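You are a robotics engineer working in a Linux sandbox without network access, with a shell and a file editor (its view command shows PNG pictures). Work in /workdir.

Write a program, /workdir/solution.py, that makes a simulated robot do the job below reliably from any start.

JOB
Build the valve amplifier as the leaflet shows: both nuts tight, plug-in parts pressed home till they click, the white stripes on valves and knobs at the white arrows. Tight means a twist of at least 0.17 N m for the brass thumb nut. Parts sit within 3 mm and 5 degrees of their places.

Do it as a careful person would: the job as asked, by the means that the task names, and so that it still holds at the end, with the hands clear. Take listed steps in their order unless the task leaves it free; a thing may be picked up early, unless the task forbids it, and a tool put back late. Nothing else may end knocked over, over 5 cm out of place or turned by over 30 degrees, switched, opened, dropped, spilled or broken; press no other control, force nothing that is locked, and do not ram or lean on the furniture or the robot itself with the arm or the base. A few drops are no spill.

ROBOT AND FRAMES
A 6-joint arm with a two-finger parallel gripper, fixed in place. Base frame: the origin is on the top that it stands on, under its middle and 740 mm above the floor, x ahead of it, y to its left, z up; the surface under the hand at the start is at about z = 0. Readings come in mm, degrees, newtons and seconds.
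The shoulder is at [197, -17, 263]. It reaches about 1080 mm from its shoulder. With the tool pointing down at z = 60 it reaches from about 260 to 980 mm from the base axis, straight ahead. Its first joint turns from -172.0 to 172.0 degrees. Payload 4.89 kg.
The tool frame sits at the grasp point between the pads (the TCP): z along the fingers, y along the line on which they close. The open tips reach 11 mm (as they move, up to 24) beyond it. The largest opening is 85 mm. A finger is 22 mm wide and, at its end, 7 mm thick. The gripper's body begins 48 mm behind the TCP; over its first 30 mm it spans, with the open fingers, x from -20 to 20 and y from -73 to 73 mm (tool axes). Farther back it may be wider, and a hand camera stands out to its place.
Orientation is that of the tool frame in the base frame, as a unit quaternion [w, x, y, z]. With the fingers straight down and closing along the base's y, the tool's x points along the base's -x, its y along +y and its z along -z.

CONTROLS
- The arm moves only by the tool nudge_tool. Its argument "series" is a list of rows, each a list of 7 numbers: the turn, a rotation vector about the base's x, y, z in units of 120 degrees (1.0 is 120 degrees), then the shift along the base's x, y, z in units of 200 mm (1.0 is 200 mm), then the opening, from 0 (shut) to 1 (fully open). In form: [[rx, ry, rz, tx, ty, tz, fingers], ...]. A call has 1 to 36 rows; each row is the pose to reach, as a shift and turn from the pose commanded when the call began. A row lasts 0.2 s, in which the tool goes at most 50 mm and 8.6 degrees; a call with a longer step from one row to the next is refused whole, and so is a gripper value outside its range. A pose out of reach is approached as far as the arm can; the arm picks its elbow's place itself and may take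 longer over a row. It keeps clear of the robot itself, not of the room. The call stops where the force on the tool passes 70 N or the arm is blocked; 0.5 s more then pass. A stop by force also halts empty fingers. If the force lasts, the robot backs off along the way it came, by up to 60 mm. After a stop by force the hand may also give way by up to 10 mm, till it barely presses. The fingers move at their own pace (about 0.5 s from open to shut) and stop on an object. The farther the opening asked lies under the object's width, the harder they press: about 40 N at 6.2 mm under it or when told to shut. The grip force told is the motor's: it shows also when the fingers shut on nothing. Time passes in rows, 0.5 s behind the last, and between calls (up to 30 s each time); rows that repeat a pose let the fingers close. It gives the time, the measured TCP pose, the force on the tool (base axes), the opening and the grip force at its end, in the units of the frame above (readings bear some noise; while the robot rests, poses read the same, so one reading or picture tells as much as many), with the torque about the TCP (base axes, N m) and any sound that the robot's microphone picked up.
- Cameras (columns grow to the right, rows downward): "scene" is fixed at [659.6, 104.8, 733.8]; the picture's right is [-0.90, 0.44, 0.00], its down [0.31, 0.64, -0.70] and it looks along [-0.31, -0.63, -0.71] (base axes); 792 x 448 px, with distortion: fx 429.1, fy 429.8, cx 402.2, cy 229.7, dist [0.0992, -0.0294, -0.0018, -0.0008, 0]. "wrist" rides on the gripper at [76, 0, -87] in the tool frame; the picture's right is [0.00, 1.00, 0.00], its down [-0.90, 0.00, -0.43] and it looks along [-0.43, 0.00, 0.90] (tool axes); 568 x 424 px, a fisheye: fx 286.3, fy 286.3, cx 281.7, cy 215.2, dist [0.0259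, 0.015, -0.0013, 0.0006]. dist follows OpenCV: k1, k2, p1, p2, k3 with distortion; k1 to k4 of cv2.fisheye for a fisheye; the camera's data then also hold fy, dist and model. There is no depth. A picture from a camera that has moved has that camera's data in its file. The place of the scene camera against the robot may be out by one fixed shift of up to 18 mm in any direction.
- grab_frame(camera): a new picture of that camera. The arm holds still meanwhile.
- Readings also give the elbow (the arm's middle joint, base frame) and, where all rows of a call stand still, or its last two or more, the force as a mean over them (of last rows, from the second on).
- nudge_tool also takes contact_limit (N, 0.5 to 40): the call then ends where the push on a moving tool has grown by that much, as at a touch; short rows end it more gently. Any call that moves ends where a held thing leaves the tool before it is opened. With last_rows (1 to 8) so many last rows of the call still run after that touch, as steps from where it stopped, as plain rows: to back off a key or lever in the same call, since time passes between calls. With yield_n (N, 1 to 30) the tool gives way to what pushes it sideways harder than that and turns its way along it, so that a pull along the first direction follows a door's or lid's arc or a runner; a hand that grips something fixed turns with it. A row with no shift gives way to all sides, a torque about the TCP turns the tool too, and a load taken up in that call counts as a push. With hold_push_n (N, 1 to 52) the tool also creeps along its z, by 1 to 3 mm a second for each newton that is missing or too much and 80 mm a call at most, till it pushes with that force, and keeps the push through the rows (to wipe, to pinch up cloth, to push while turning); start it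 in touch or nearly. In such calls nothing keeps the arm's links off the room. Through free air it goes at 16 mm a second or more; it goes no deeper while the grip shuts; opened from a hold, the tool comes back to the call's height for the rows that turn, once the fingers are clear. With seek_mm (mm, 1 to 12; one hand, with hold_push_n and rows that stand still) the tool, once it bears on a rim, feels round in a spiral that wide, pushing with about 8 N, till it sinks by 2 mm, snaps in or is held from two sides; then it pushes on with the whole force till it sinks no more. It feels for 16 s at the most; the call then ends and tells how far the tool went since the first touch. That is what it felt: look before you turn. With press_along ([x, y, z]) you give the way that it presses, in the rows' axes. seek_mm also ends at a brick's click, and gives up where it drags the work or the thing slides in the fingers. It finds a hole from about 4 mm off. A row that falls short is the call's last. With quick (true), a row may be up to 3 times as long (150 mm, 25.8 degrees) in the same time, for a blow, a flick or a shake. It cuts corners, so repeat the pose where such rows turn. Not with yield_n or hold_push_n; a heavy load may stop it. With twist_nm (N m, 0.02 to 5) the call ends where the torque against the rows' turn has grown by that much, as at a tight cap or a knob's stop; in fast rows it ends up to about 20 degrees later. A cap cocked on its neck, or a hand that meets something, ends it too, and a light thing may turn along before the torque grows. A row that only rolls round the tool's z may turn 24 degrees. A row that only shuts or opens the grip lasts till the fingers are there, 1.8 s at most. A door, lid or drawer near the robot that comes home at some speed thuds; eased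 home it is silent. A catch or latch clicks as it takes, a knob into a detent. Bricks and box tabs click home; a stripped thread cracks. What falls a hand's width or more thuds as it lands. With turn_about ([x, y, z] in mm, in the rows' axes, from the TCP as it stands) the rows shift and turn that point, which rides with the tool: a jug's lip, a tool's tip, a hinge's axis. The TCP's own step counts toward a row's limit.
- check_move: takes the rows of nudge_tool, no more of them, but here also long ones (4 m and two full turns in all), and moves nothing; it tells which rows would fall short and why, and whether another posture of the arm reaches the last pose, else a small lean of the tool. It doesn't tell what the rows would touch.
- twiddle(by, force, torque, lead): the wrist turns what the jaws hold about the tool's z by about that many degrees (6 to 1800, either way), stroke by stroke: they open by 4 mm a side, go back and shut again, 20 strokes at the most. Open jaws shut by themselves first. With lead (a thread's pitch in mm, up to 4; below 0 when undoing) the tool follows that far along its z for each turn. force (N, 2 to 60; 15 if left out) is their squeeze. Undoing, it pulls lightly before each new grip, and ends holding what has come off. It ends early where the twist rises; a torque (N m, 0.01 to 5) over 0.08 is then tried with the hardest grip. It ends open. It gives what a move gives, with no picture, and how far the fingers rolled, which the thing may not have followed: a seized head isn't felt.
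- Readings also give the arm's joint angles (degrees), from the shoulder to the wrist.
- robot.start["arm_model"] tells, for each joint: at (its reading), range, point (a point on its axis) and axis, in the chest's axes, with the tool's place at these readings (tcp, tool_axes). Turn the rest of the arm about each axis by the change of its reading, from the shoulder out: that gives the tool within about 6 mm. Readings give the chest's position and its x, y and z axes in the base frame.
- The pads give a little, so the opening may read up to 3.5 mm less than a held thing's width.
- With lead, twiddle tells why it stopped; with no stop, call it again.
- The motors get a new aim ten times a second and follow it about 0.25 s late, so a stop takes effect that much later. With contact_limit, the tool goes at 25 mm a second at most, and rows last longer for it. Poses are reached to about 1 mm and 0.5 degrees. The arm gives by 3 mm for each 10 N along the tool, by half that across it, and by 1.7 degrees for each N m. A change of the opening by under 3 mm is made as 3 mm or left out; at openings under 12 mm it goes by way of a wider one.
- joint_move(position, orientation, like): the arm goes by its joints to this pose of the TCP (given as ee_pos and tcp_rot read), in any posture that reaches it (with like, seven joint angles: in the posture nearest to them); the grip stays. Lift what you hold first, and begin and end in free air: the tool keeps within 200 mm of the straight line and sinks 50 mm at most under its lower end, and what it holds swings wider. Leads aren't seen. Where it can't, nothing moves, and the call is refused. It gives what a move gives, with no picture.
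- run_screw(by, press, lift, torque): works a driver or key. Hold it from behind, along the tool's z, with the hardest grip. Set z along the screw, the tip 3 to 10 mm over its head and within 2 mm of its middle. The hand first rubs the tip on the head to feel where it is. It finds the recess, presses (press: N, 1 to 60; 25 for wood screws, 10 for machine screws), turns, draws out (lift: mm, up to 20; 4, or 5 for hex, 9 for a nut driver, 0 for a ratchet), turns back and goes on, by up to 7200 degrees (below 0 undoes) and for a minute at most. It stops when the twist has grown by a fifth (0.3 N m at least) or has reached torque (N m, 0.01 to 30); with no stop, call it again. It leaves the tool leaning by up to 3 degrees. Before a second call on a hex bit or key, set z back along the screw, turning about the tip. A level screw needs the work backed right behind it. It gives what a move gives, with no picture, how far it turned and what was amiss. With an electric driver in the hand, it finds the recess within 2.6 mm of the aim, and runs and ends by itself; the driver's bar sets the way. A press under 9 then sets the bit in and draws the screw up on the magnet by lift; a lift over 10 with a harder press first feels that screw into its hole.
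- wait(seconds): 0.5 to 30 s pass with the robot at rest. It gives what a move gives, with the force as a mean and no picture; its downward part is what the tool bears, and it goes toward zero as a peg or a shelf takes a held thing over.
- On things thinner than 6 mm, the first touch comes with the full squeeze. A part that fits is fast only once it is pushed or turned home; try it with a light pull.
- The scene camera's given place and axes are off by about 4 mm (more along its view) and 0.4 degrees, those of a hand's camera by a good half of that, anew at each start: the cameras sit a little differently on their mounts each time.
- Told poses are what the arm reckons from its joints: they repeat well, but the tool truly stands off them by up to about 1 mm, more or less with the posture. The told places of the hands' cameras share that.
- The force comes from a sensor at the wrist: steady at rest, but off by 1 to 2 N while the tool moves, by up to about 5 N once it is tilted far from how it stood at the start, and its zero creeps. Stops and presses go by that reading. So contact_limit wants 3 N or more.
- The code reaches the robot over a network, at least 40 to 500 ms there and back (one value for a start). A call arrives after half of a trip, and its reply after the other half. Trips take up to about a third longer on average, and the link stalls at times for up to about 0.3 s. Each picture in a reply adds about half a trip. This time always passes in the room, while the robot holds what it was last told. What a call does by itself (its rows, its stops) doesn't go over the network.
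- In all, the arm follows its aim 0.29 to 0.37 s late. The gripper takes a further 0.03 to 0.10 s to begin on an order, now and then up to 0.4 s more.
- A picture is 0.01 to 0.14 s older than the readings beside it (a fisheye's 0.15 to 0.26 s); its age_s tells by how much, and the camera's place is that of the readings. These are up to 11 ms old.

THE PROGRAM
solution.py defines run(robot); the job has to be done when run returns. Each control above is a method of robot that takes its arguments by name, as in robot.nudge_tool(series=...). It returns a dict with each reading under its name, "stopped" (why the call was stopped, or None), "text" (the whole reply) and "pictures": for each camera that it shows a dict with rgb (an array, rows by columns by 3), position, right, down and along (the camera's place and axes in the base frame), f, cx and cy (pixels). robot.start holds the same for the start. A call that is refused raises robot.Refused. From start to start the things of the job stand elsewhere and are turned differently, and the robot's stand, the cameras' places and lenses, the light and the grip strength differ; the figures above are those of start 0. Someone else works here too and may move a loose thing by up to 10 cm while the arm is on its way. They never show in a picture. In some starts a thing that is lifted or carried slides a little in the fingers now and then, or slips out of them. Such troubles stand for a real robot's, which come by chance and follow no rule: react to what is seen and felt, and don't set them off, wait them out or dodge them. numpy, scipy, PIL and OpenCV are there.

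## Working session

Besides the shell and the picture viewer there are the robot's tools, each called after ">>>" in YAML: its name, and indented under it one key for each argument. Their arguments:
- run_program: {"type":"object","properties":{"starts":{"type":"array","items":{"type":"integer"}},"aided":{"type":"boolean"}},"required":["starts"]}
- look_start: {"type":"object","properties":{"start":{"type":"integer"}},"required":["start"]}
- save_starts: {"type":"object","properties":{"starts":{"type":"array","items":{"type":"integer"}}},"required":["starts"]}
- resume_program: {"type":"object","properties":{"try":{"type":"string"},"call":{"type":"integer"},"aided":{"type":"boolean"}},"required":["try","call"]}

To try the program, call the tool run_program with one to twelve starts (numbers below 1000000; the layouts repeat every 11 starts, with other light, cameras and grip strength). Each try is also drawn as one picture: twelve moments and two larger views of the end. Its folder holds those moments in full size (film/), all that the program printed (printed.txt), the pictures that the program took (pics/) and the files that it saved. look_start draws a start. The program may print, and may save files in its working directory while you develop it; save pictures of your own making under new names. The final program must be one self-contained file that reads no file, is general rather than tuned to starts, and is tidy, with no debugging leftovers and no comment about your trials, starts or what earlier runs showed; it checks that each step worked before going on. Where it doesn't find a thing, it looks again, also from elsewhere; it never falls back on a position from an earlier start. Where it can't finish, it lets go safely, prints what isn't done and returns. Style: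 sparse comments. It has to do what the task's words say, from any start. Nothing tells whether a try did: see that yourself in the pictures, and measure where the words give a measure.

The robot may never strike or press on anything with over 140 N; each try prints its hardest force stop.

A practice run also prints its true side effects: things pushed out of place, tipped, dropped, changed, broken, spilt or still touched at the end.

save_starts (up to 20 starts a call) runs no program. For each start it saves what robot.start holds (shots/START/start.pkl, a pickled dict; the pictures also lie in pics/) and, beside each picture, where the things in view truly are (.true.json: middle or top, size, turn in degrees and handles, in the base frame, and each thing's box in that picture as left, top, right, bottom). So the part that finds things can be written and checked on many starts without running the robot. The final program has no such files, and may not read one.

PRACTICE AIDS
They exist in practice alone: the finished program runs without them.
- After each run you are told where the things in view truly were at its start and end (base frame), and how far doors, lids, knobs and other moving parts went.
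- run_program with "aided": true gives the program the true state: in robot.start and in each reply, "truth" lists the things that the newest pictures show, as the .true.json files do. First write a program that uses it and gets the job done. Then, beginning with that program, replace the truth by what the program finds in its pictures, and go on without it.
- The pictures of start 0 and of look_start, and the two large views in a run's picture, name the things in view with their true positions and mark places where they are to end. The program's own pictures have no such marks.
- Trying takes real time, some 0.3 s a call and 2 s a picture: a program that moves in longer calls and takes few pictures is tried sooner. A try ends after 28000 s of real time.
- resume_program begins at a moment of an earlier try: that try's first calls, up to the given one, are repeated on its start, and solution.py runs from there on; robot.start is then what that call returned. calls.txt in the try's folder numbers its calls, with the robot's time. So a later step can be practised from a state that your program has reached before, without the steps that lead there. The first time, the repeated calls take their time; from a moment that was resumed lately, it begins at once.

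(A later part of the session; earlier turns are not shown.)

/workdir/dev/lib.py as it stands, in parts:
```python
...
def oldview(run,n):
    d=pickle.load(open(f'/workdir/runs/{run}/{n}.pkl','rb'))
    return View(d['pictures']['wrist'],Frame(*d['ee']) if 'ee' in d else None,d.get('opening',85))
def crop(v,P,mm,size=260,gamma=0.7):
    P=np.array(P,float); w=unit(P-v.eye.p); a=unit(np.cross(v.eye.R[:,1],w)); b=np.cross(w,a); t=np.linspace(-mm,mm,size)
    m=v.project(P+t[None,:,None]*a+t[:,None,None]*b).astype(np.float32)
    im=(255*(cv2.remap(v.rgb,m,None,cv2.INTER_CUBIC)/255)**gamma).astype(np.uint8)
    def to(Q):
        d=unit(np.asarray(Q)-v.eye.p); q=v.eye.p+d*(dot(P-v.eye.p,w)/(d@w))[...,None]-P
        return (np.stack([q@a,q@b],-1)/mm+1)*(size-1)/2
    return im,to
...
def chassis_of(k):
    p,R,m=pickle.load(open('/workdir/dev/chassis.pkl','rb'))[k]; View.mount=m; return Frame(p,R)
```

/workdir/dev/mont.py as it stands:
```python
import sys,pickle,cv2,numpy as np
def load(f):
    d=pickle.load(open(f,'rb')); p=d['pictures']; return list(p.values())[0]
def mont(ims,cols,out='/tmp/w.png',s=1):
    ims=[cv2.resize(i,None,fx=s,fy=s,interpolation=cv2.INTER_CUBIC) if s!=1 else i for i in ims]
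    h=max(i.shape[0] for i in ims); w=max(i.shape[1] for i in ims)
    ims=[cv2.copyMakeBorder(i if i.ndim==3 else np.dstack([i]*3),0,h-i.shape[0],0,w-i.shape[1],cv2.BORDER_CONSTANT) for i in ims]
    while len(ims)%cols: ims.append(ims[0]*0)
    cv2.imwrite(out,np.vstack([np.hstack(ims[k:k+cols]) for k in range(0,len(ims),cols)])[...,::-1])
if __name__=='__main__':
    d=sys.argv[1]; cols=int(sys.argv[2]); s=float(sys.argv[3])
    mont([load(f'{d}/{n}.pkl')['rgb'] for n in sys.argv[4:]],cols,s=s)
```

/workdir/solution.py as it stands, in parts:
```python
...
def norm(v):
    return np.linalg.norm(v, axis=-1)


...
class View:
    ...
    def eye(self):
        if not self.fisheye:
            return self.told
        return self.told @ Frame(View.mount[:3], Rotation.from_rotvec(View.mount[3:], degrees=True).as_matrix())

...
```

View /tmp/w.png

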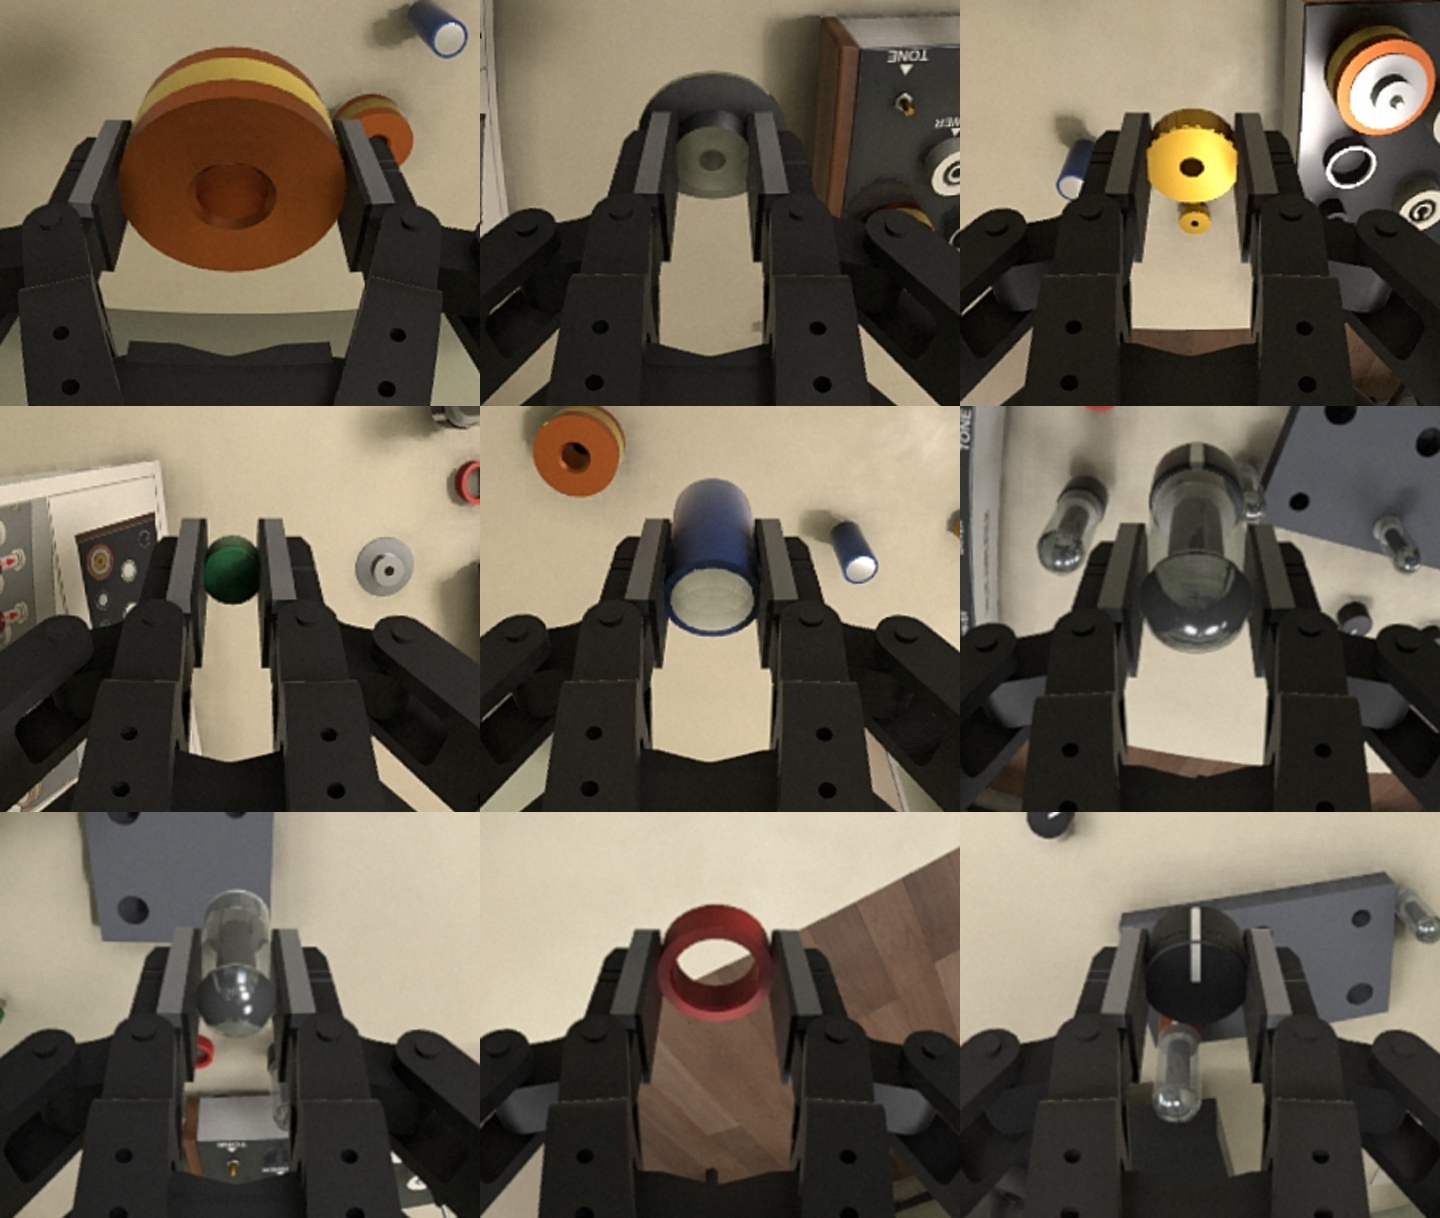

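```bash
cd /workdir; grep -n "rect\|pwb" runs/004_start0/solution.py | head; cat > /tmp/a.py <<'E'
exec(open('/workdir/dev/lib.py').read())
F=chassis_of(0)
ims=[]
for n,P in (('pw',(297,-472,46)),('pwb',(297,-472,46)),('pwc',(297,-472,46)),('rect',(187,-194,55)),('rectb',(187,-194,55)),('drv',(255,-374,29)),('fuse0',(51,-439,14)),('fuse1',(51,-439,14)),('knob0',(351,-237,9)),('knob1',(351,-237,9)),('pl1',(140,-522,6)),('nut1',(429,-784,7))):
    try:
        v=oldview('004_start0',n); print(n,v.eye.p,norm(v.eye.p-P)); ims.append(crop(v,P,58 if P[2]>25 else 26,330)[0])
    except Exception as e: print(n,e)
mont(ims,4)
E
python3 /tmp/a.py; cat runs/009_start11/calls.txt | head -20
```

```text
98:    for name,t,h,yaw in [('pw',(297,-472),92,100),('pwb',(297,-472),92,190),('pwc',(297,-472),92,10),('drv',(255,-265),70,90),('rect',(187,-195),115,0),('rectb',(187,-195),115,270)]:
pw [ 269.57 -358.28  232.09] 219.80390427960685
pwb [ 175.29 -485.04  231.59] 222.31914461414738
pwc [ 397.22 -452.66  231.88] 212.06172295004018
rect [ 288.   -195.46  243.47] 213.83748088643722
rectb [ 170.93 -295.16  260.35] 229.47448391705214
drv [ 247.07 -149.49  220.39] 295.1240515729411
fuse0 [ 110.46 -415.72  157.52] 157.08580201482985
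fuse1 [ 110.46 -415.72  157.62] 157.1778016147552
knob0 [ 305.52 -167.7   187.72] 197.0032650155976
knob1 [ 305.92 -167.8   157.62] 170.0226440737488
pl1 [ 112.96 -567.14  104.33] 111.5252771229808
nut1 [ 399.76 -709.4   105.22] 126.75159866105543
1 1.5 s nudge_tool
2 3.1 s nudge_tool
3 3.3 s grab_frame
4 4.8 s nudge_tool
5 6.0 s nudge_tool
6 6.1 s grab_frame
7 7.8 s nudge_tool
8 9.8 s nudge_tool
9 11.6 s nudge_tool
10 11.8 s grab_frame
11 13.5 s nudge_tool
12 15.4 s nudge_tool
13 17.2 s nudge_tool
14 18.6 s nudge_tool
15 20.0 s nudge_tool
16 21.2 s nudge_tool
17 21.3 s grab_frame
18 22.8 s nudge_tool
19 24.0 s nudge_tool
20 24.2 s grab_frame
```

View /tmp/w.png

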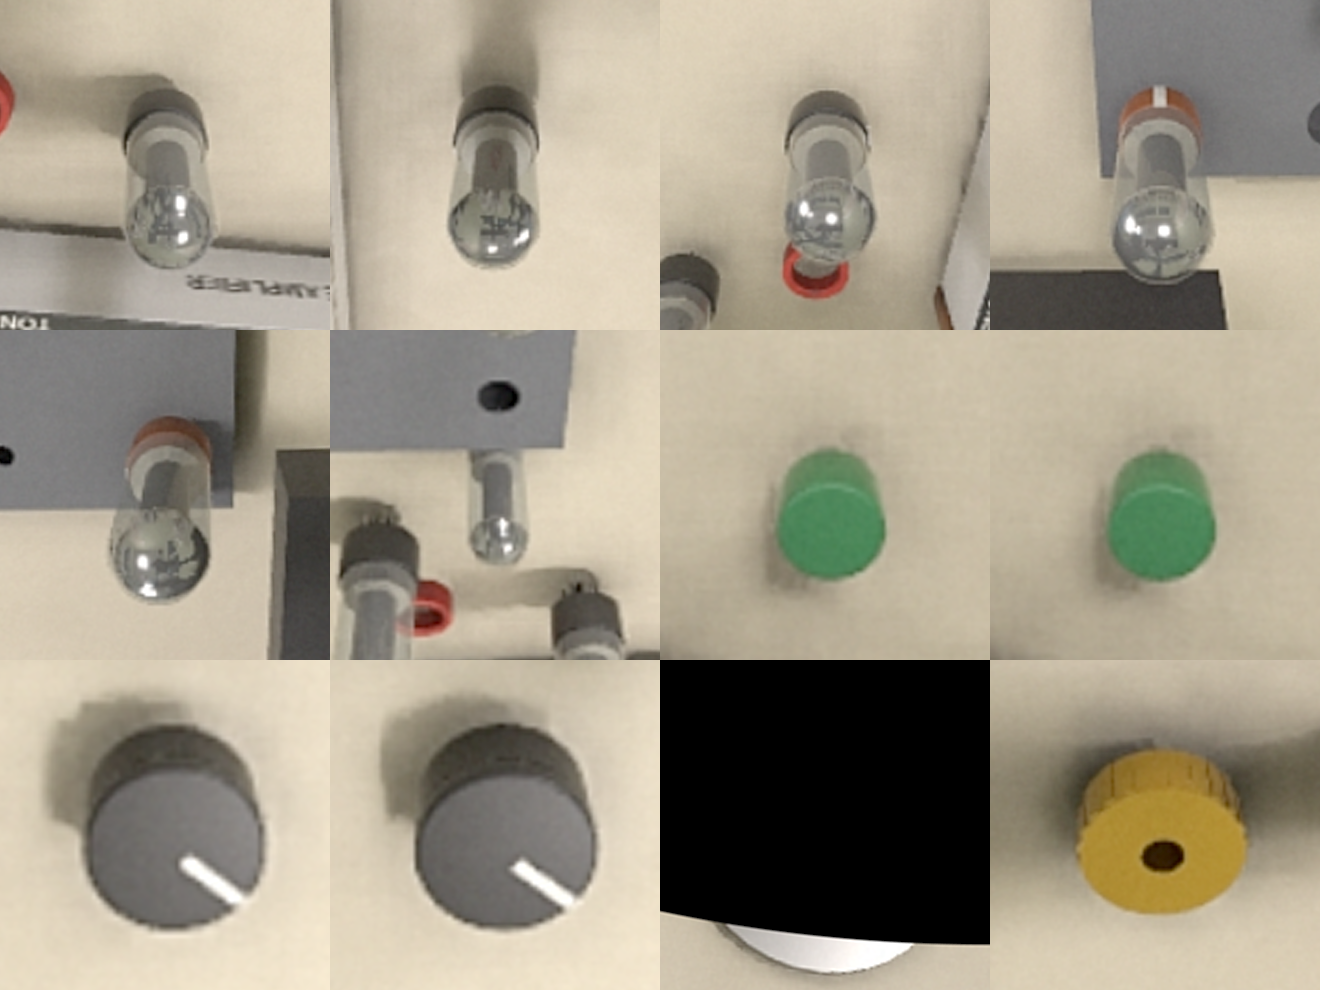

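```bash
cd /workdir; sed -n '/^def run/,$p' runs/009_start11/solution.py; grep -n "def down\|def touch\|def press" -A12 runs/009_start11/solution.py | head -60; cut -c1-260 runs/009_start11/printed.txt | head -60
```

```text
def run(robot):
    a=Arm(robot); F=CY-90
    if robot.start['ee_pos'][0]<200:
        t=pose(75,20)[:,2]; xy=np.array([51,-439,20])-t*14
        a.fly([150,-480,200],120); pick(a,'xx',xy[:2],75,xy[2],35,'fu',tilt=20)
        t=pose(F,20)[:,2]; plug(a,'fu','fuse',ch(0,64,0)-t*14,F,20,73+xy[2],15,30,press_along=[0,0,-1])
        pick(a,'capacitor',(219,-876),140,45,45,'ca'); plug(a,'ca','capacitor',ch(43,58,0),F,0,70+45,25,36)
        pick(a,'xx',(187,-195),0,97,50,'re'); plug(a,'re','rectifier',ch(0,0,0),F,0,73+91,25,45)
    else:
        pick(a,'power',(209,-422),-163,82,50,'pw')
        a.go([209,-422,86]); a.go([209,-422,75],step=1,hold=0,contact_limit=3); a.say('set'); a.sync(); a.go(grip=50,hold=3); a.go([209,-422,150]);
        pick(a,'power',(209,-422),-163,82,50,'pw'); plug(a,'pw','power',ch(72,-10,0),F,0,73+82,25,45)
        pick(a,'driver',(255,-265),90,66,40,'dr'); plug(a,'dr','driver',ch(40,-62,0),F,0,67+53,20,35)
        pick(a,'ring',(493,-166),150,25.5,45,'ri',grip=28); plug(a,'ri','ring',ch(40,-62,0),F,0,118+20,12,38)
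        pick(a,'knob',(351,-237),-10,28,45,'kn'); plug(a,'kn','knob',ch(115,-60,0),F,0,74+28,20,40)
33:def down(yaw): return Rz(yaw)@np.diag([1.,-1.,-1.])
34-CAM_AT=np.array([76.,0,-87]); 
35-CAM_R=np.array([[0,1,0],[-0.902,0,-0.4314],[-0.4314,0,0.902]]).T
36-class Arm:
37-    def __init__(s,robot):
38-        s.r=robot; s.take(robot.start); s.grip=1.0; s.n=0
39-    def take(s,d):
40-        s.d=d
41-        if 'ee_pos' in d: s.p=np.array(d['ee_pos'],float); s.R=quatR(d['tcp_rot'])
42-        return d
43-    def go(s,p=None,R=None,grip=None,step=45,hold=0,**kw):
44-        p=s.p if p is None else np.array(p,float); R=s.R if R is None else R
45-        if grip is not None: s.grip=grip
   truth power valve [209.0, -422.0, 46.0] -73.0 0
pw down: t=7.8 p=[ 209.3 -422.7   81.7] err=[ 0.3 -0.7 -0.3] rerr=[-0.02  0.11 -0.32] F=[0.0, 0.2, 0.2] T=[-0.03, -0.01, 0.01] o=49.9 g=0.0 {}
pw shut: t=9.8 p=[ 209.3 -422.7   82. ] err=[ 0.3 -0.7  0. ] rerr=[-0.02  0.11 -0.32] F=[-0.1, 0.3, 0.8] T=[-0.03, -0.03, 0.0] o=28.8 g=43.1 {'mean force': [0.0, 0.4, 0.7]}
pw up: t=11.6 p=[ 209.3 -422.1  199.5] err=[ 0.3 -0.1 -0.5] rerr=[-0.02  0.11 -0.32] F=[0.0, 0.2, -0.7] T=[-0.04, 0.01, -0.03] o=28.8 g=42.7 {}
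set: t=15.4 p=[ 209.1 -422.4   81.9] err=[ 0.1 -0.4  6.9] rerr=[ 0.02 -0.11 -0.32] F=[0.5, 0.0, 0.6] T=[0.0, 0.06, 0.01] o=28.8 g=43.4 {'stopped': "stopped in row 6: the force on the tool changed by as much as was asked; the commanded pose now lies on the row'
   truth power valve [209.0, -422.0, 46.0] -73.0 0
pw down: t=25.9 p=[ 208.8 -422.    82.2] err=[-0.2  0.   0.2] rerr=[ 0.02 -0.11  0.14] F=[0.4, 0.1, 0.0] T=[-0.02, 0.05, 0.0] o=50.4 g=0.0 {}
pw shut: t=28.2 p=[ 208.8 -422.2   82.4] err=[-0.2 -0.2  0.4] rerr=[ 0.02 -0.11  0.14] F=[0.7, 0.8, 2.9] T=[0.0, 0.1, 0.0] o=28.8 g=43.0 {'mean force': [0.39, 0.54, 1.81]}
pw up: t=30.0 p=[ 208.7 -421.4  200.2] err=[-0.3  0.6  0.2] rerr=[ 0.02 -0.11  0.14] F=[0.2, 0.1, -0.6] T=[-0.01, 0.03, -0.02] o=28.8 g=42.0 {}
pw over: t=35.1 p=[ 298.8 -621.7  176.8] err=[-0.39 -0.05 -0.2 ] rerr=[ 0.   -0.16  0.12] F=[0.5, 0.1, -0.2] T=[-0.02, 0.07, 0.0] o=28.8 g=42.4 {}
pw in: t=38.2 p=[ 298.9 -621.3  142.9] err=[-0.29  0.35  9.9 ] rerr=[0.   0.   0.12] F=[0.4, 0.2, 1.2] T=[-0.05, 0.07, 0.01] o=28.8 g=42.5 {'stopped': "stopped in row 11: the force on the tool changed by as much as was asked; the commanded pose now lies on the
pw seek: t=46.5 p=[ 296.6 -620.8  141.5] err=[-2.3  0.5 -1.4] rerr=[-0.74 -2.45  0.08] F=[7.1, -0.3, -1.2] T=[0.02, 0.67, 0.0] o=28.8 g=42.6 {'stopped': 'stopped in row 6: it sank and bears again, or is held from two sides; the commanded pose is now the measur
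pw press: t=49.1 p=[ 296.6 -620.9  141.4] err=[ 0.  -0.1 -0.1] rerr=[ 0.09 -0.24 -0.08] F=[3.2, 9.9, 24.5] T=[0.18, 0.41, -0.05] o=29.2 g=43.2 {'mean force': [3.37, 8.58, 21.22]}
pw open: t=51.6 p=[ 297.7 -620.9  141.2] err=[ 1.1  0.  -0.2] rerr=[-0.02  0.81  0.07] F=[0.3, 0.2, -0.2] T=[-0.04, 0.04, 0.0] o=45.6 g=0.1 {'mean force': [0.4, 0.23, -0.02]}
   truth power valve [299.0, -621.0, 105.0] -177.0 0
SHORT: t=54.4 p=[ 298.5 -621.9  188.3] err=[ -0.69  -0.25 -11.7 ] rerr=[-0.14 -0.65  0.06] F=[0.3, 0.6, -0.1] T=[-0.09, 0.04, -0.02] o=45.6 g=0.1 {}
   truth driver valve [255.0, -265.0, 42.0] 90.0 0
dr down: t=61.7 p=[ 255.2 -265.1   65.8] err=[ 0.2 -0.1 -0.2] rerr=[ 0.16 -0.   -0.08] F=[0.3, 0.0, 0.3] T=[-0.01, 0.04, 0.0] o=40.4 g=0.0 {}
dr shut: t=63.7 p=[ 255.2 -265.1   65.9] err=[ 0.2 -0.1 -0.1] rerr=[ 0.16 -0.   -0.08] F=[0.4, 0.2, 0.4] T=[-0.03, 0.05, 0.0] o=20.8 g=42.8 {'mean force': [0.48, 0.14, 0.35]}
dr up: t=65.7 p=[ 255.4 -264.5  199.5] err=[ 0.4  0.5 -0.5] rerr=[ 0.16 -0.   -0.08] F=[0.2, 0.2, -0.5] T=[-0.02, 0.02, -0.02] o=20.8 g=43.3 {}
dr over: t=69.8 p=[ 328.1 -568.1  142.2] err=[-0.14 -0.15  0.2 ] rerr=[0.   0.   0.04] F=[0.2, 0.0, 0.1] T=[0.0, 0.03, -0.01] o=20.8 g=43.1 {}
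dr in: t=72.5 p=[ 327.9 -567.8  114.1] err=[-0.34  0.15 16.1 ] rerr=[0.   0.   0.04] F=[-0.1, 0.6, 1.5] T=[0.0, 0.04, 0.0] o=20.8 g=42.6 {'stopped': "stopped in row 9: the force on the tool changed by as much as was asked; the commanded pose now lies on the ro
dr seek: t=80.6 p=[ 325.4 -567.3  114.5] err=[-2.5  0.5  0.4] rerr=[-0.89 -3.11  0.08] F=[0.4, 1.1, 3.0] T=[0.05, 0.04, -0.01] o=20.8 g=43.1 {'stopped': 'stopped in row 6: it sank and bears again, or is held from two sides; the commanded pose is now the measur
dr press: t=83.2 p=[ 325.9 -567.1  112.7] err=[ 0.5  0.2 -1.8] rerr=[-0.01  0.32 -0.  ] F=[0.6, 6.3, 19.0] T=[0.19, 0.32, -0.03] o=20.8 g=42.8 {'mean force': [0.02, 5.5, 17.21], 'heard': 'snap'}
dr open: t=85.7 p=[ 326.3 -567.1  112.7] err=[0.4 0.  0. ] rerr=[ 0.07  0.41 -0.16] F=[0.2, 0.2, -0.1] T=[-0.03, 0.0, -0.01] o=35.5 g=0.0 {'mean force': [0.46, 0.38, -0.04]}
   truth driver valve [328.0, -568.0, 89.0] 93.0 0
SHORT: t=88.5 p=[ 328.5 -567.6  191.7] err=[ 0.26  0.35 -8.3 ] rerr=[-0.07 -0.25 -0.03] F=[0.3, 0.0, -0.2] T=[-0.01, 0.03, -0.02] o=35.5 g=0.1 {}
   truth red damper ring [493.0, -166.0, 6.0] -84.0 0
ri down: t=96.4 p=[ 493.3 -165.9   25.5] err=[0.3 0.1 0. ] rerr=[0.14 0.08 0.2 ] F=[0.4, -0.2, 0.4] T=[0.03, 0.04, 0.0] o=45.6 g=0.1 {}
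ri shut: t=98.4 p=[ 493.3 -165.9   25.6] err=[0.3 0.1 0.1] rerr=[ 0.14  0.08 -0.38] F=[0.2, 0.1, 0.2] T=[-0.02, 0.01, 0.0] o=30.8 g=11.8 {'mean force': [0.33, 0.13, 0.43]}
ri up: t=100.6 p=[ 492.8 -165.8  200. ] err=[-0.2  0.2  0. ] rerr=[ 0.14  0.08 -0.38] F=[0.2, -0.3, -0.1] T=[0.04, 0.04, -0.02] o=30.8 g=11.7 {}
ri over: t=105.0 p=[ 328.9 -567.5  160. ] err=[0.66 0.45 0.  ] rerr=[-0.08 -0.08 -0.12] F=[0.1, 0.0, 0.3] T=[-0.02, 0.01, 0.0] o=30.8 g=12.0 {}
ri in: t=108.3 p=[ 329.  -567.7  115.7] err=[ 0.76  0.25 -0.3 ] rerr=[ 0.    0.   -0.12] F=[0.1, -0.3, 0.2] T=[0.04, 0.01, 0.0] o=30.8 g=12.0 {}
ri seek: t=120.5 p=[ 329.1 -567.6   89.7] err=[  0.1   0.1 -26. ] rerr=[ 0.37  1.39 -0.81] F=[-1.3, 0.1, 0.9] T=[-0.01, 0.03, -0.02] o=30.8 g=11.8 {'stopped': 'stopped in row 6: it sank and bears again, or is held from two sides; the commanded pose is now the 
ri press: t=123.1 p=[ 329.  -567.8   89.6] err=[-0.1 -0.2 -0.1] rerr=[-0.16 -0.   -0.08] F=[-1.6, 4.0, 12.2] T=[0.03, 0.11, -0.05] o=30.8 g=12.1 {'mean force': [-1.36, 3.64, 11.44]}
ri open: t=125.2 p=[ 329.  -567.7   89.7] err=[0.  0.1 0.1] rerr=[ 0.08 -0.08  0.08] F=[0.1, 0.3, 0.1] T=[-0.05, 0.02, -0.01] o=38.4 g=0.0 {'mean force': [-0.04, 0.17, 0.19]}
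   truth red damper ring [329.0, -568.0, 73.0] -143.0 0
SHORT: t=128.2 p=[ 328.7 -567.2  195.5] err=[ 0.46  0.75 -4.5 ] rerr=[ 0.08 -0.08 -0.09] F=[0.1, 0.3, 0.0] T=[-0.04, 0.01, -0.01] o=38.4 g=0.0 {}
   truth black knob [351.0, -237.0, 9.0] 80.0 0
kn down: t=136.7 p=[ 351.1 -236.8   27.6] err=[ 0.1  0.2 -0.4] rerr=[-0.02 -0.23 -0.1 ] F=[0.1, 0.3, 0.2] T=[-0.04, 0.0, 0.01] o=45.1 g=0.1 {}
kn shut: t=138.7 p=[ 351.1 -236.8   27.8] err=[ 0.1  0.2 -0.2] rerr=[-0.13 -0.22 -0.1 ] F=[0.0, 0.0, 0.4] T=[-0.03, -0.01, 0.01] o=27.6 g=42.4 {'mean force': [-0.04, 0.02, 0.45]}
kn up: t=140.9 p=[ 350.8 -236.1  199.8] err=[-0.2  0.9 -0.2] rerr=[-0.01 -0.11 -0.1 ] F=[0.1, 0.0, -0.3] T=[-0.01, 0.01, -0.02] o=27.6 g=43.1 {}
kn over: t=146.1 p=[ 253.6 -573.6  123.7] err=[ 0.13  0.53 -0.3 ] rerr=[-0.16 -0.   -0.28] F=[0.0, 0.0, 0.3] T=[0.01, -0.01, 0.01] o=27.6 g=42.3 {}
kn in: t=149.2 p=[ 253.3 -573.7   90. ] err=[-0.17  0.43 10.  ] rerr=[-0.16 -0.   -0.28] F=[0.0, -0.6, 1.7] T=[0.02, 0.0, -0.01] o=27.6 g=42.7 {'stopped': "stopped in row 11: the force on the tool changed by as much as was asked; the commanded pose now lies on
kn seek: t=156.6 p=[ 253.1 -574.3   88.8] err=[-0.2 -0.6 -1.2] rerr=[ 0.81  0.02 -0.  ] F=[0.0, 0.2, 0.6] T=[-0.08, 0.0, -0.01] o=27.6 g=42.9 {'stopped': 'stopped in row 6: it sank and bears again, or is held from two sides; the commanded pose is now the measu
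kn press: t=159.2 p=[ 253.1 -574.3   88.8] err=[0. 0. 0.] rerr=[0. 0. 0.] F=[-1.2, 7.5, 21.7] T=[0.09, 0.03, -0.02] o=27.6 g=43.2 {'mean force': [-1.18, 6.33, 18.78]}
kn open: t=161.6 p=[ 253.1 -574.3   88.8] err=[0. 0. 0.] rerr=[0. 0. 0.] F=[0.1, 0.1, -0.3] T=[0.0, 0.02, -0.01] o=40.0 g=0.1 {'mean force': [0.0, 0.14, -0.27]}
   truth black knob [253.0, -574.0, 70.0] -176.0 0
```

```bash
cd /workdir; cut -c1-300 runs/009_start0/printed.txt | head -40; echo; cut -c1-420 runs/008_start0/printed.txt | tail -22
```

```text
fu down: t=11.8 p=[  49.8 -443.4   32.8] err=[ 0.04  0.23 -0.36] rerr=[-0.03 -0.04 -0.2 ] F=[0.4, 0.3, 0.0] T=[-0.03, 0.06, -0.05] o=34.7 g=0.1 {}
fu shut: t=13.9 p=[  49.8 -443.4   32.8] err=[ 0.04  0.23 -0.36] rerr=[-0.03 -0.04 -0.2 ] F=[0.2, 0.1, 0.1] T=[-0.01, 0.04, -0.06] o=15.6 g=39.7 {'mean force': [0.32, 0.27, 0.09]}
fu up: t=16.3 p=[  49.8 -443.7  200.1] err=[ 0.04 -0.07  0.1 ] rerr=[-0.03 -0.04 -0.2 ] F=[0.2, 0.5, -0.4] T=[-0.04, 0.03, -0.08] o=15.6 g=40.1 {}
fu over: t=21.4 p=[ 375.7 -696.3  127.7] err=[ 0.22  0.   -0.46] rerr=[ 0.04 -0.03 -0.24] F=[-0.3, 0.6, -0.1] T=[-0.05, -0.02, -0.07] o=15.6 g=40.1 {}
fu in: t=24.2 p=[ 375.3 -696.   103.4] err=[-0.18  0.3  19.24] rerr=[ 0.12  0.06 -0.23] F=[-0.2, 0.7, 0.0] T=[-0.02, 0.05, -0.05] o=15.6 g=39.7 {'stopped': "stopped in row 9: the force on the tool changed by as much as was asked; the commanded pose now lies on the row's line, as far along as the too
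fu seek: t=30.9 p=[ 374.8 -695.6   98.1] err=[-0.5  0.4 -5.3] rerr=[-0.74 -0.23 -0.2 ] F=[0.3, 0.9, 1.1] T=[-0.04, 0.07, -0.04] o=15.6 g=39.8 {'stopped': 'stopped in row 6: it sank and bears again, or is held from two sides; the commanded pose is now the measured one', 'mean force': [0.33, -0.54, 8.
fu press: t=33.6 p=[ 374.9 -695.7   98. ] err=[ 0.1 -0.1 -0.1] rerr=[0.07 0.24 0.04] F=[-0.7, 5.2, 13.9] T=[0.06, 0.13, -0.06] o=15.6 g=39.7 {'mean force': [-0.58, 4.86, 13.8]}
fu open: t=35.8 p=[ 374.8 -695.6   98.1] err=[-0.1  0.1  0.1] rerr=[-0.08 -0.08 -0.01] F=[0.4, 0.7, -0.3] T=[-0.07, 0.07, -0.03] o=30.0 g=0.0 {'mean force': [0.45, 0.62, 0.08]}
SHORT: t=39.5 p=[ 375.6 -696.   193.4] err=[ 0.12  0.3  -6.6 ] rerr=[ 0.   -0.16 -0.06] F=[0.3, 0.0, -0.1] T=[-0.01, 0.03, -0.02] o=30.0 g=0.1 {}
   truth blue capacitor [219.0, -876.0, 23.0] -107.0 0
ca down: t=47.2 p=[ 219.2 -876.1   44.5] err=[ 0.2 -0.1 -0.5] rerr=[-0.07  0.15 -0.13] F=[0.1, -0.3, -0.4] T=[0.07, 0.01, 0.01] o=45.2 g=0.1 {}
ca shut: t=49.4 p=[ 219.3 -876.2   44.6] err=[ 0.3 -0.2 -0.4] rerr=[-0.11  0.04  0.27] F=[0.2, -0.4, -0.2] T=[0.07, 0.03, 0.0] o=25.0 g=39.7 {'mean force': [0.24, -0.35, -0.16]}
ca up: t=51.7 p=[ 219.4 -875.8  199.5] err=[ 0.4  0.2 -0.5] rerr=[ 0.22 -0.08  0.38] F=[-0.1, -0.1, -0.7] T=[0.0, -0.01, -0.04] o=25.0 g=40.1 {}
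ca over: t=55.8 p=[ 332.  -687.9  136.6] err=[ 0.06  0.03 -0.4 ] rerr=[-0.24 -0.25  0.36] F=[0.2, -0.5, 0.0] T=[0.07, 0.03, 0.01] o=25.0 g=40.1 {}
ca in: t=58.7 p=[ 332.  -687.6  109. ] err=[ 0.06  0.33 16.  ] rerr=[-0.24 -0.25  0.36] F=[0.7, -0.7, -2.7] T=[0.05, 0.11, -0.01] o=25.0 g=40.0 {'stopped': "stopped in row 9: the force on the tool changed by as much as was asked; the commanded pose now lies on the row's line, as far along as the too
ca seek: t=67.9 p=[ 330.6 -687.5  102.6] err=[-1.4  0.1 -6.4] rerr=[-0.3  -0.82 -0.24] F=[1.0, 1.3, 1.0] T=[-0.03, 0.12, -0.01] o=25.0 g=40.8 {'stopped': 'stopped in row 6: it sank and bears again, or is held from two sides; the commanded pose is now the measured one', 'mean force': [-0.5, 1.05, 8.4
ca press: t=70.6 p=[ 330.7 -687.6  102.4] err=[ 0.1 -0.1 -0.2] rerr=[0. 0. 0.] F=[-1.0, 8.7, 24.8] T=[0.24, 0.2, 0.0] o=25.0 g=39.9 {'mean force': [-0.9, 7.59, 21.3]}
ca open: t=73.2 p=[ 330.6 -687.5  102.6] err=[-0.1  0.1  0.2] rerr=[-0.08 -0.08 -0.  ] F=[0.2, 0.1, 0.1] T=[-0.02, 0.03, 0.0] o=36.3 g=0.1 {'mean force': [0.23, 0.14, -0.08]}
   truth blue capacitor [331.0, -688.0, 81.0] -154.0 0
SHORT: t=76.5 p=[ 332.4 -688.1  188.1] err=[  0.46  -0.17 -11.9 ] rerr=[-0.15 -0.33 -0.01] F=[0.1, -0.4, -0.5] T=[0.06, 0.01, -0.02] o=36.3 g=0.1 {}
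SHORT: t=81.7 p=[ 186.6 -194.8  146.3] err=[-0.4  0.2  4.3] rerr=[ 0.   -0.23  0.  ] F=[0.7, -0.2, 0.1] T=[0.02, 0.09, 0.0] o=50.3 g=0.0 {'out of reach, approached as far as the arm can': "row 2 (row 2: the arm would meet the robot's body; short by 4.0 mm and 0.0 degrees)"}
re down: t=84.4 p=[ 186.6 -194.8  145.8] err=[-0.4  0.2 48.8] rerr=[0. 0. 0.] F=[0.4, -0.1, 0.1] T=[0.02, 0.05, 0.01] o=50.3 g=0.1 {'out of reach, approached as far as the arm can': "row 1 (row 1: the arm would meet the robot's body; short by 16.0 mm and 0.0 degrees)"}
re shut: t=86.7 p=[ 186.6 -194.8  145.8] err=[-0.4  0.2 48.8] rerr=[0. 0. 0.] F=[0.6, -0.3, 0.1] T=[0.05, 0.08, 0.0] o=0.0 g=30.6 {'mean force': [0.42, -0.23, 0.0]}
re up: t=88.6 p=[ 186.8 -194.3  248.7] err=[-0.2  0.7 48.7] rerr=[0. 0. 0.] F=[0.5, -0.1, -0.3] T=[0.02, 0.05, -0.03] o=0.0 g=30.6 {}
SHORT: t=92.5 p=[ 371.4 -627.3  257.9] err=[-0.24  0.32 48.9 ] rerr=[-0.16 -0.   -0.28] F=[0.0, 0.1, -0.3] T=[0.0, 0.01, -0.01] o=0.0 g=30.5 {}
re over: t=94.0 p=[ 371.5 -627.7  185.8] err=[-0.14 -0.08 -0.2 ] rerr=[-0.16 -0.    0.2 ] F=[0.4, -0.5, -0.3] T=[0.06, 0.07, -0.01] o=0.0 g=30.5 {}
re in: t=97.4 p=[ 371.4 -627.6  141.9] err=[-0.24  0.02 -0.1 ] rerr=[-0.16 -0.    0.2 ] F=[0.4, -0.1, 0.0] T=[0.04, 0.06, 0.01] o=0.0 g=30.2 {}
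re seek: t=117.7 p=[ 367.2 -628.    96.8] err=[ -4.2  -0.4 -45.1] rerr=[-0.24 -0.09  0.  ] F=[1.8, -4.0, 7.3] T=[0.04, 0.04, -0.01] o=0.0 g=30.9 {'mean force': [0.86, -1.51, 6.42], 'the tool went since the first touch': [-4.2, -0.1, 0.0]}
re press: t=120.4 p=[ 367.3 -628.    96.8] err=[0.1 0.  0. ] rerr=[ 0.07  0.25 -0.  ] F=[-1.3, 0.9, 24.5] T=[0.25, 0.17, 0.01] o=0.0 g=29.9 {'mean force': [-1.37, 0.49, 22.92]}
re open: t=123.0 p=[ 367.3 -627.8   96.6] err=[ 0.   0.2 -0.2] rerr=[ 0.08 -0.08  0.  ] F=[0.0, 0.3, -0.5] T=[-0.03, -0.01, -0.02] o=44.5 g=0.1 {'mean force': [0.27, -0.21, -0.36]}

tr0 down: t=80.1 p=[  89.3 -857.9   25.8] err=[ 0.3  0.1 -0.2] rerr=[-0.08  0.08  0.16] F=[0.3, -0.4, -0.4] T=[0.04, 0.04, 0.0] o=85.0 g=0.2 {}
tr0 shut: t=82.4 p=[  89.5 -857.8   26.2] err=[0.5 0.2 0.2] rerr=[-0.08  0.08  0.16] F=[-0.8, 0.3, 0.2] T=[-0.01, -0.05, 0.0] o=55.8 g=39.5 {'mean force': [0.27, -0.05, 0.37]}
tr0 up: t=84.8 p=[  89.6 -857.9  199.9] err=[ 0.6  0.1 -0.1] rerr=[-0.16  0.    0.16] F=[0.2, -0.2, -4.2] T=[0.04, 0.02, -0.03] o=55.8 g=39.5 {}
over: t=94.5 p=[ 271.2 -683.3  134.6] err=[ 1.61  0.1  -0.4 ] rerr=[ 0.15  0.49 -1.42] F=[0.5, -0.1, -3.5] T=[0.02, 0.07, 0.02] o=55.4 g=38.5 {}
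in: t=98.2 p=[ 270.4 -683.3   91.8] err=[ 0.81  0.1  11.8 ] rerr=[ 0.06  0.73 -1.58] F=[-2.8, 0.5, -4.5] T=[0.0, 0.05, -0.02] o=55.4 g=38.0 {'stopped': "stopped in row 13: the force on the tool changed by as much as was asked; the commanded pose now lies on the row's line, as far along as the tool got", 'stopped in row 13': "the force on the tool changed by as much as was asked; the commanded pose now lies on the row
   truth ring transformer [269.0, -683.0, 72.0] 176.0 0
   truth clamp plate [140.0, -522.0, 6.0] -172.0 0
pl0 down: t=115.1 p=[ 139.6 -521.4   24.8] err=[-0.4  0.6 -0.2] rerr=[-0.   -0.16  0.16] F=[-0.3, -0.3, -0.1] T=[0.04, -0.04, 0.0] o=49.9 g=0.0 {}
pl0 shut: t=117.2 p=[ 139.6 -521.6   26.2] err=[-0.4  0.4  1.2] rerr=[-0.   -0.16  0.16] F=[-0.1, 0.4, 2.7] T=[0.02, -0.01, 0.01] o=20.3 g=40.3 {'mean force': [-0.03, 0.3, 2.72]}
pl0 up: t=119.5 p=[ 139.7 -521.7  200.1] err=[-0.3  0.3  0.1] rerr=[-0.   -0.16  0.16] F=[-0.1, -0.2, -0.6] T=[0.04, -0.01, 0.0] o=20.3 g=39.4 {}
over: t=129.4 p=[ 271.5 -682.6  135.4] err=[1.91 0.8  0.4 ] rerr=[ 0.07  0.57 -1.58] F=[-0.2, 0.0, -0.9] T=[0.0, -0.05, -0.01] o=20.3 g=40.0 {}
in: t=131.6 p=[ 271.7 -683.   129.3] err=[ 2.11  0.4  22.3 ] rerr=[-0.02  0.65 -1.58] F=[0.1, -0.4, 0.2] T=[0.02, -0.02, -0.01] o=20.3 g=39.8 {'stopped': "stopped in row 6: the force on the tool changed by as much as was asked; the commanded pose now lies on the row's line, as far along as the tool got", 'stopped in row 6': "the force on the tool changed by as much as was asked; the commanded pose now lies on the row
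seek: t=135.3 p=[ 270.  -683.8  112.2] err=[ -1.7  -0.8 -17.1] rerr=[ 0.01 -0.49  0.16] F=[-0.1, 0.1, 0.5] T=[-0.03, 0.0, -0.01] o=20.3 g=40.0 {'stopped': 'stopped in row 6: it sank and bears again, or is held from two sides; the commanded pose is now the measured one', 'mean force': [-1.13, 0.03, 3.77], 'the tool went since the first touch': [-1.7, -0.7, -16.9], 'stopped in row 6': 'it sank and bears again, or is he
   truth clamp plate [270.0, -683.0, 92.0] 3.0 0
   truth brass thumb nut [238.0, -785.0, 7.0] -158.0 0
nut0 down: t=149.0 p=[ 237.8 -786.5   27.3] err=[-0.2 -1.5  1.3] rerr=[ 0.34  0.   -0.11] F=[0.3, -3.3, 2.6] T=[0.31, 0.06, 0.04] o=50.3 g=0.1 {}
nut0 shut: t=151.2 p=[ 237.8 -785.2   26.1] err=[-0.2 -0.2  0.1] rerr=[ 0.34  0.11 -0.11] F=[0.0, -0.3, -0.6] T=[0.03, 0.0, -0.01] o=25.0 g=39.5 {'mean force': [0.11, -0.43, -0.03]}
nut0 up: t=153.4 p=[ 237.7 -785.7  199.7] err=[-0.3 -0.7 -0.3] rerr=[ 0.34  0.11 -0.  ] F=[-0.4, 0.0, -0.7] T=[0.01, -0.04, -0.02] o=25.0 g=40.4 {}
over: t=160.1 p=[ 271.9 -683.2  137.1] err=[2.31 0.2  0.1 ] rerr=[-0.26  0.56 -1.58] F=[0.2, 0.1, -0.8] T=[-0.03, 0.03, 0.0] o=25.0 g=40.0 {}
in: t=162.7 p=[ 270.3 -684.2  126.9] err=[ 0.71 -0.8  16.9 ] rerr=[-0.26  0.56 -1.58] F=[-4.2, -1.6, -2.0] T=[-0.08, -0.04, -0.03] o=25.0 g=40.0 {'stopped': "stopped in row 7: the force on the tool changed by as much as was asked; the commanded pose now lies on the row's line, as far along as the tool got", 'stopped in row 7': "the force on the tool changed by as much as was asked; the commanded pose now lies on the 
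twiddle: t=229.4 p=[ 269.9 -683.9  124. ] err=[-0.4  0.3 -2.9] rerr=[  -1.51   -0.28 -179.18] F=[0.1, 0.0, -0.4] T=[0.0, 0.01, 0.0] o=37.4 g=0.1 {'mean force': [0.07, 0.04, -0.34], 'fingers rolled': 1080.0, 'strokes': 7}
   truth brass thumb nut [270.0, -684.0, 106.0] -67.0 0
```

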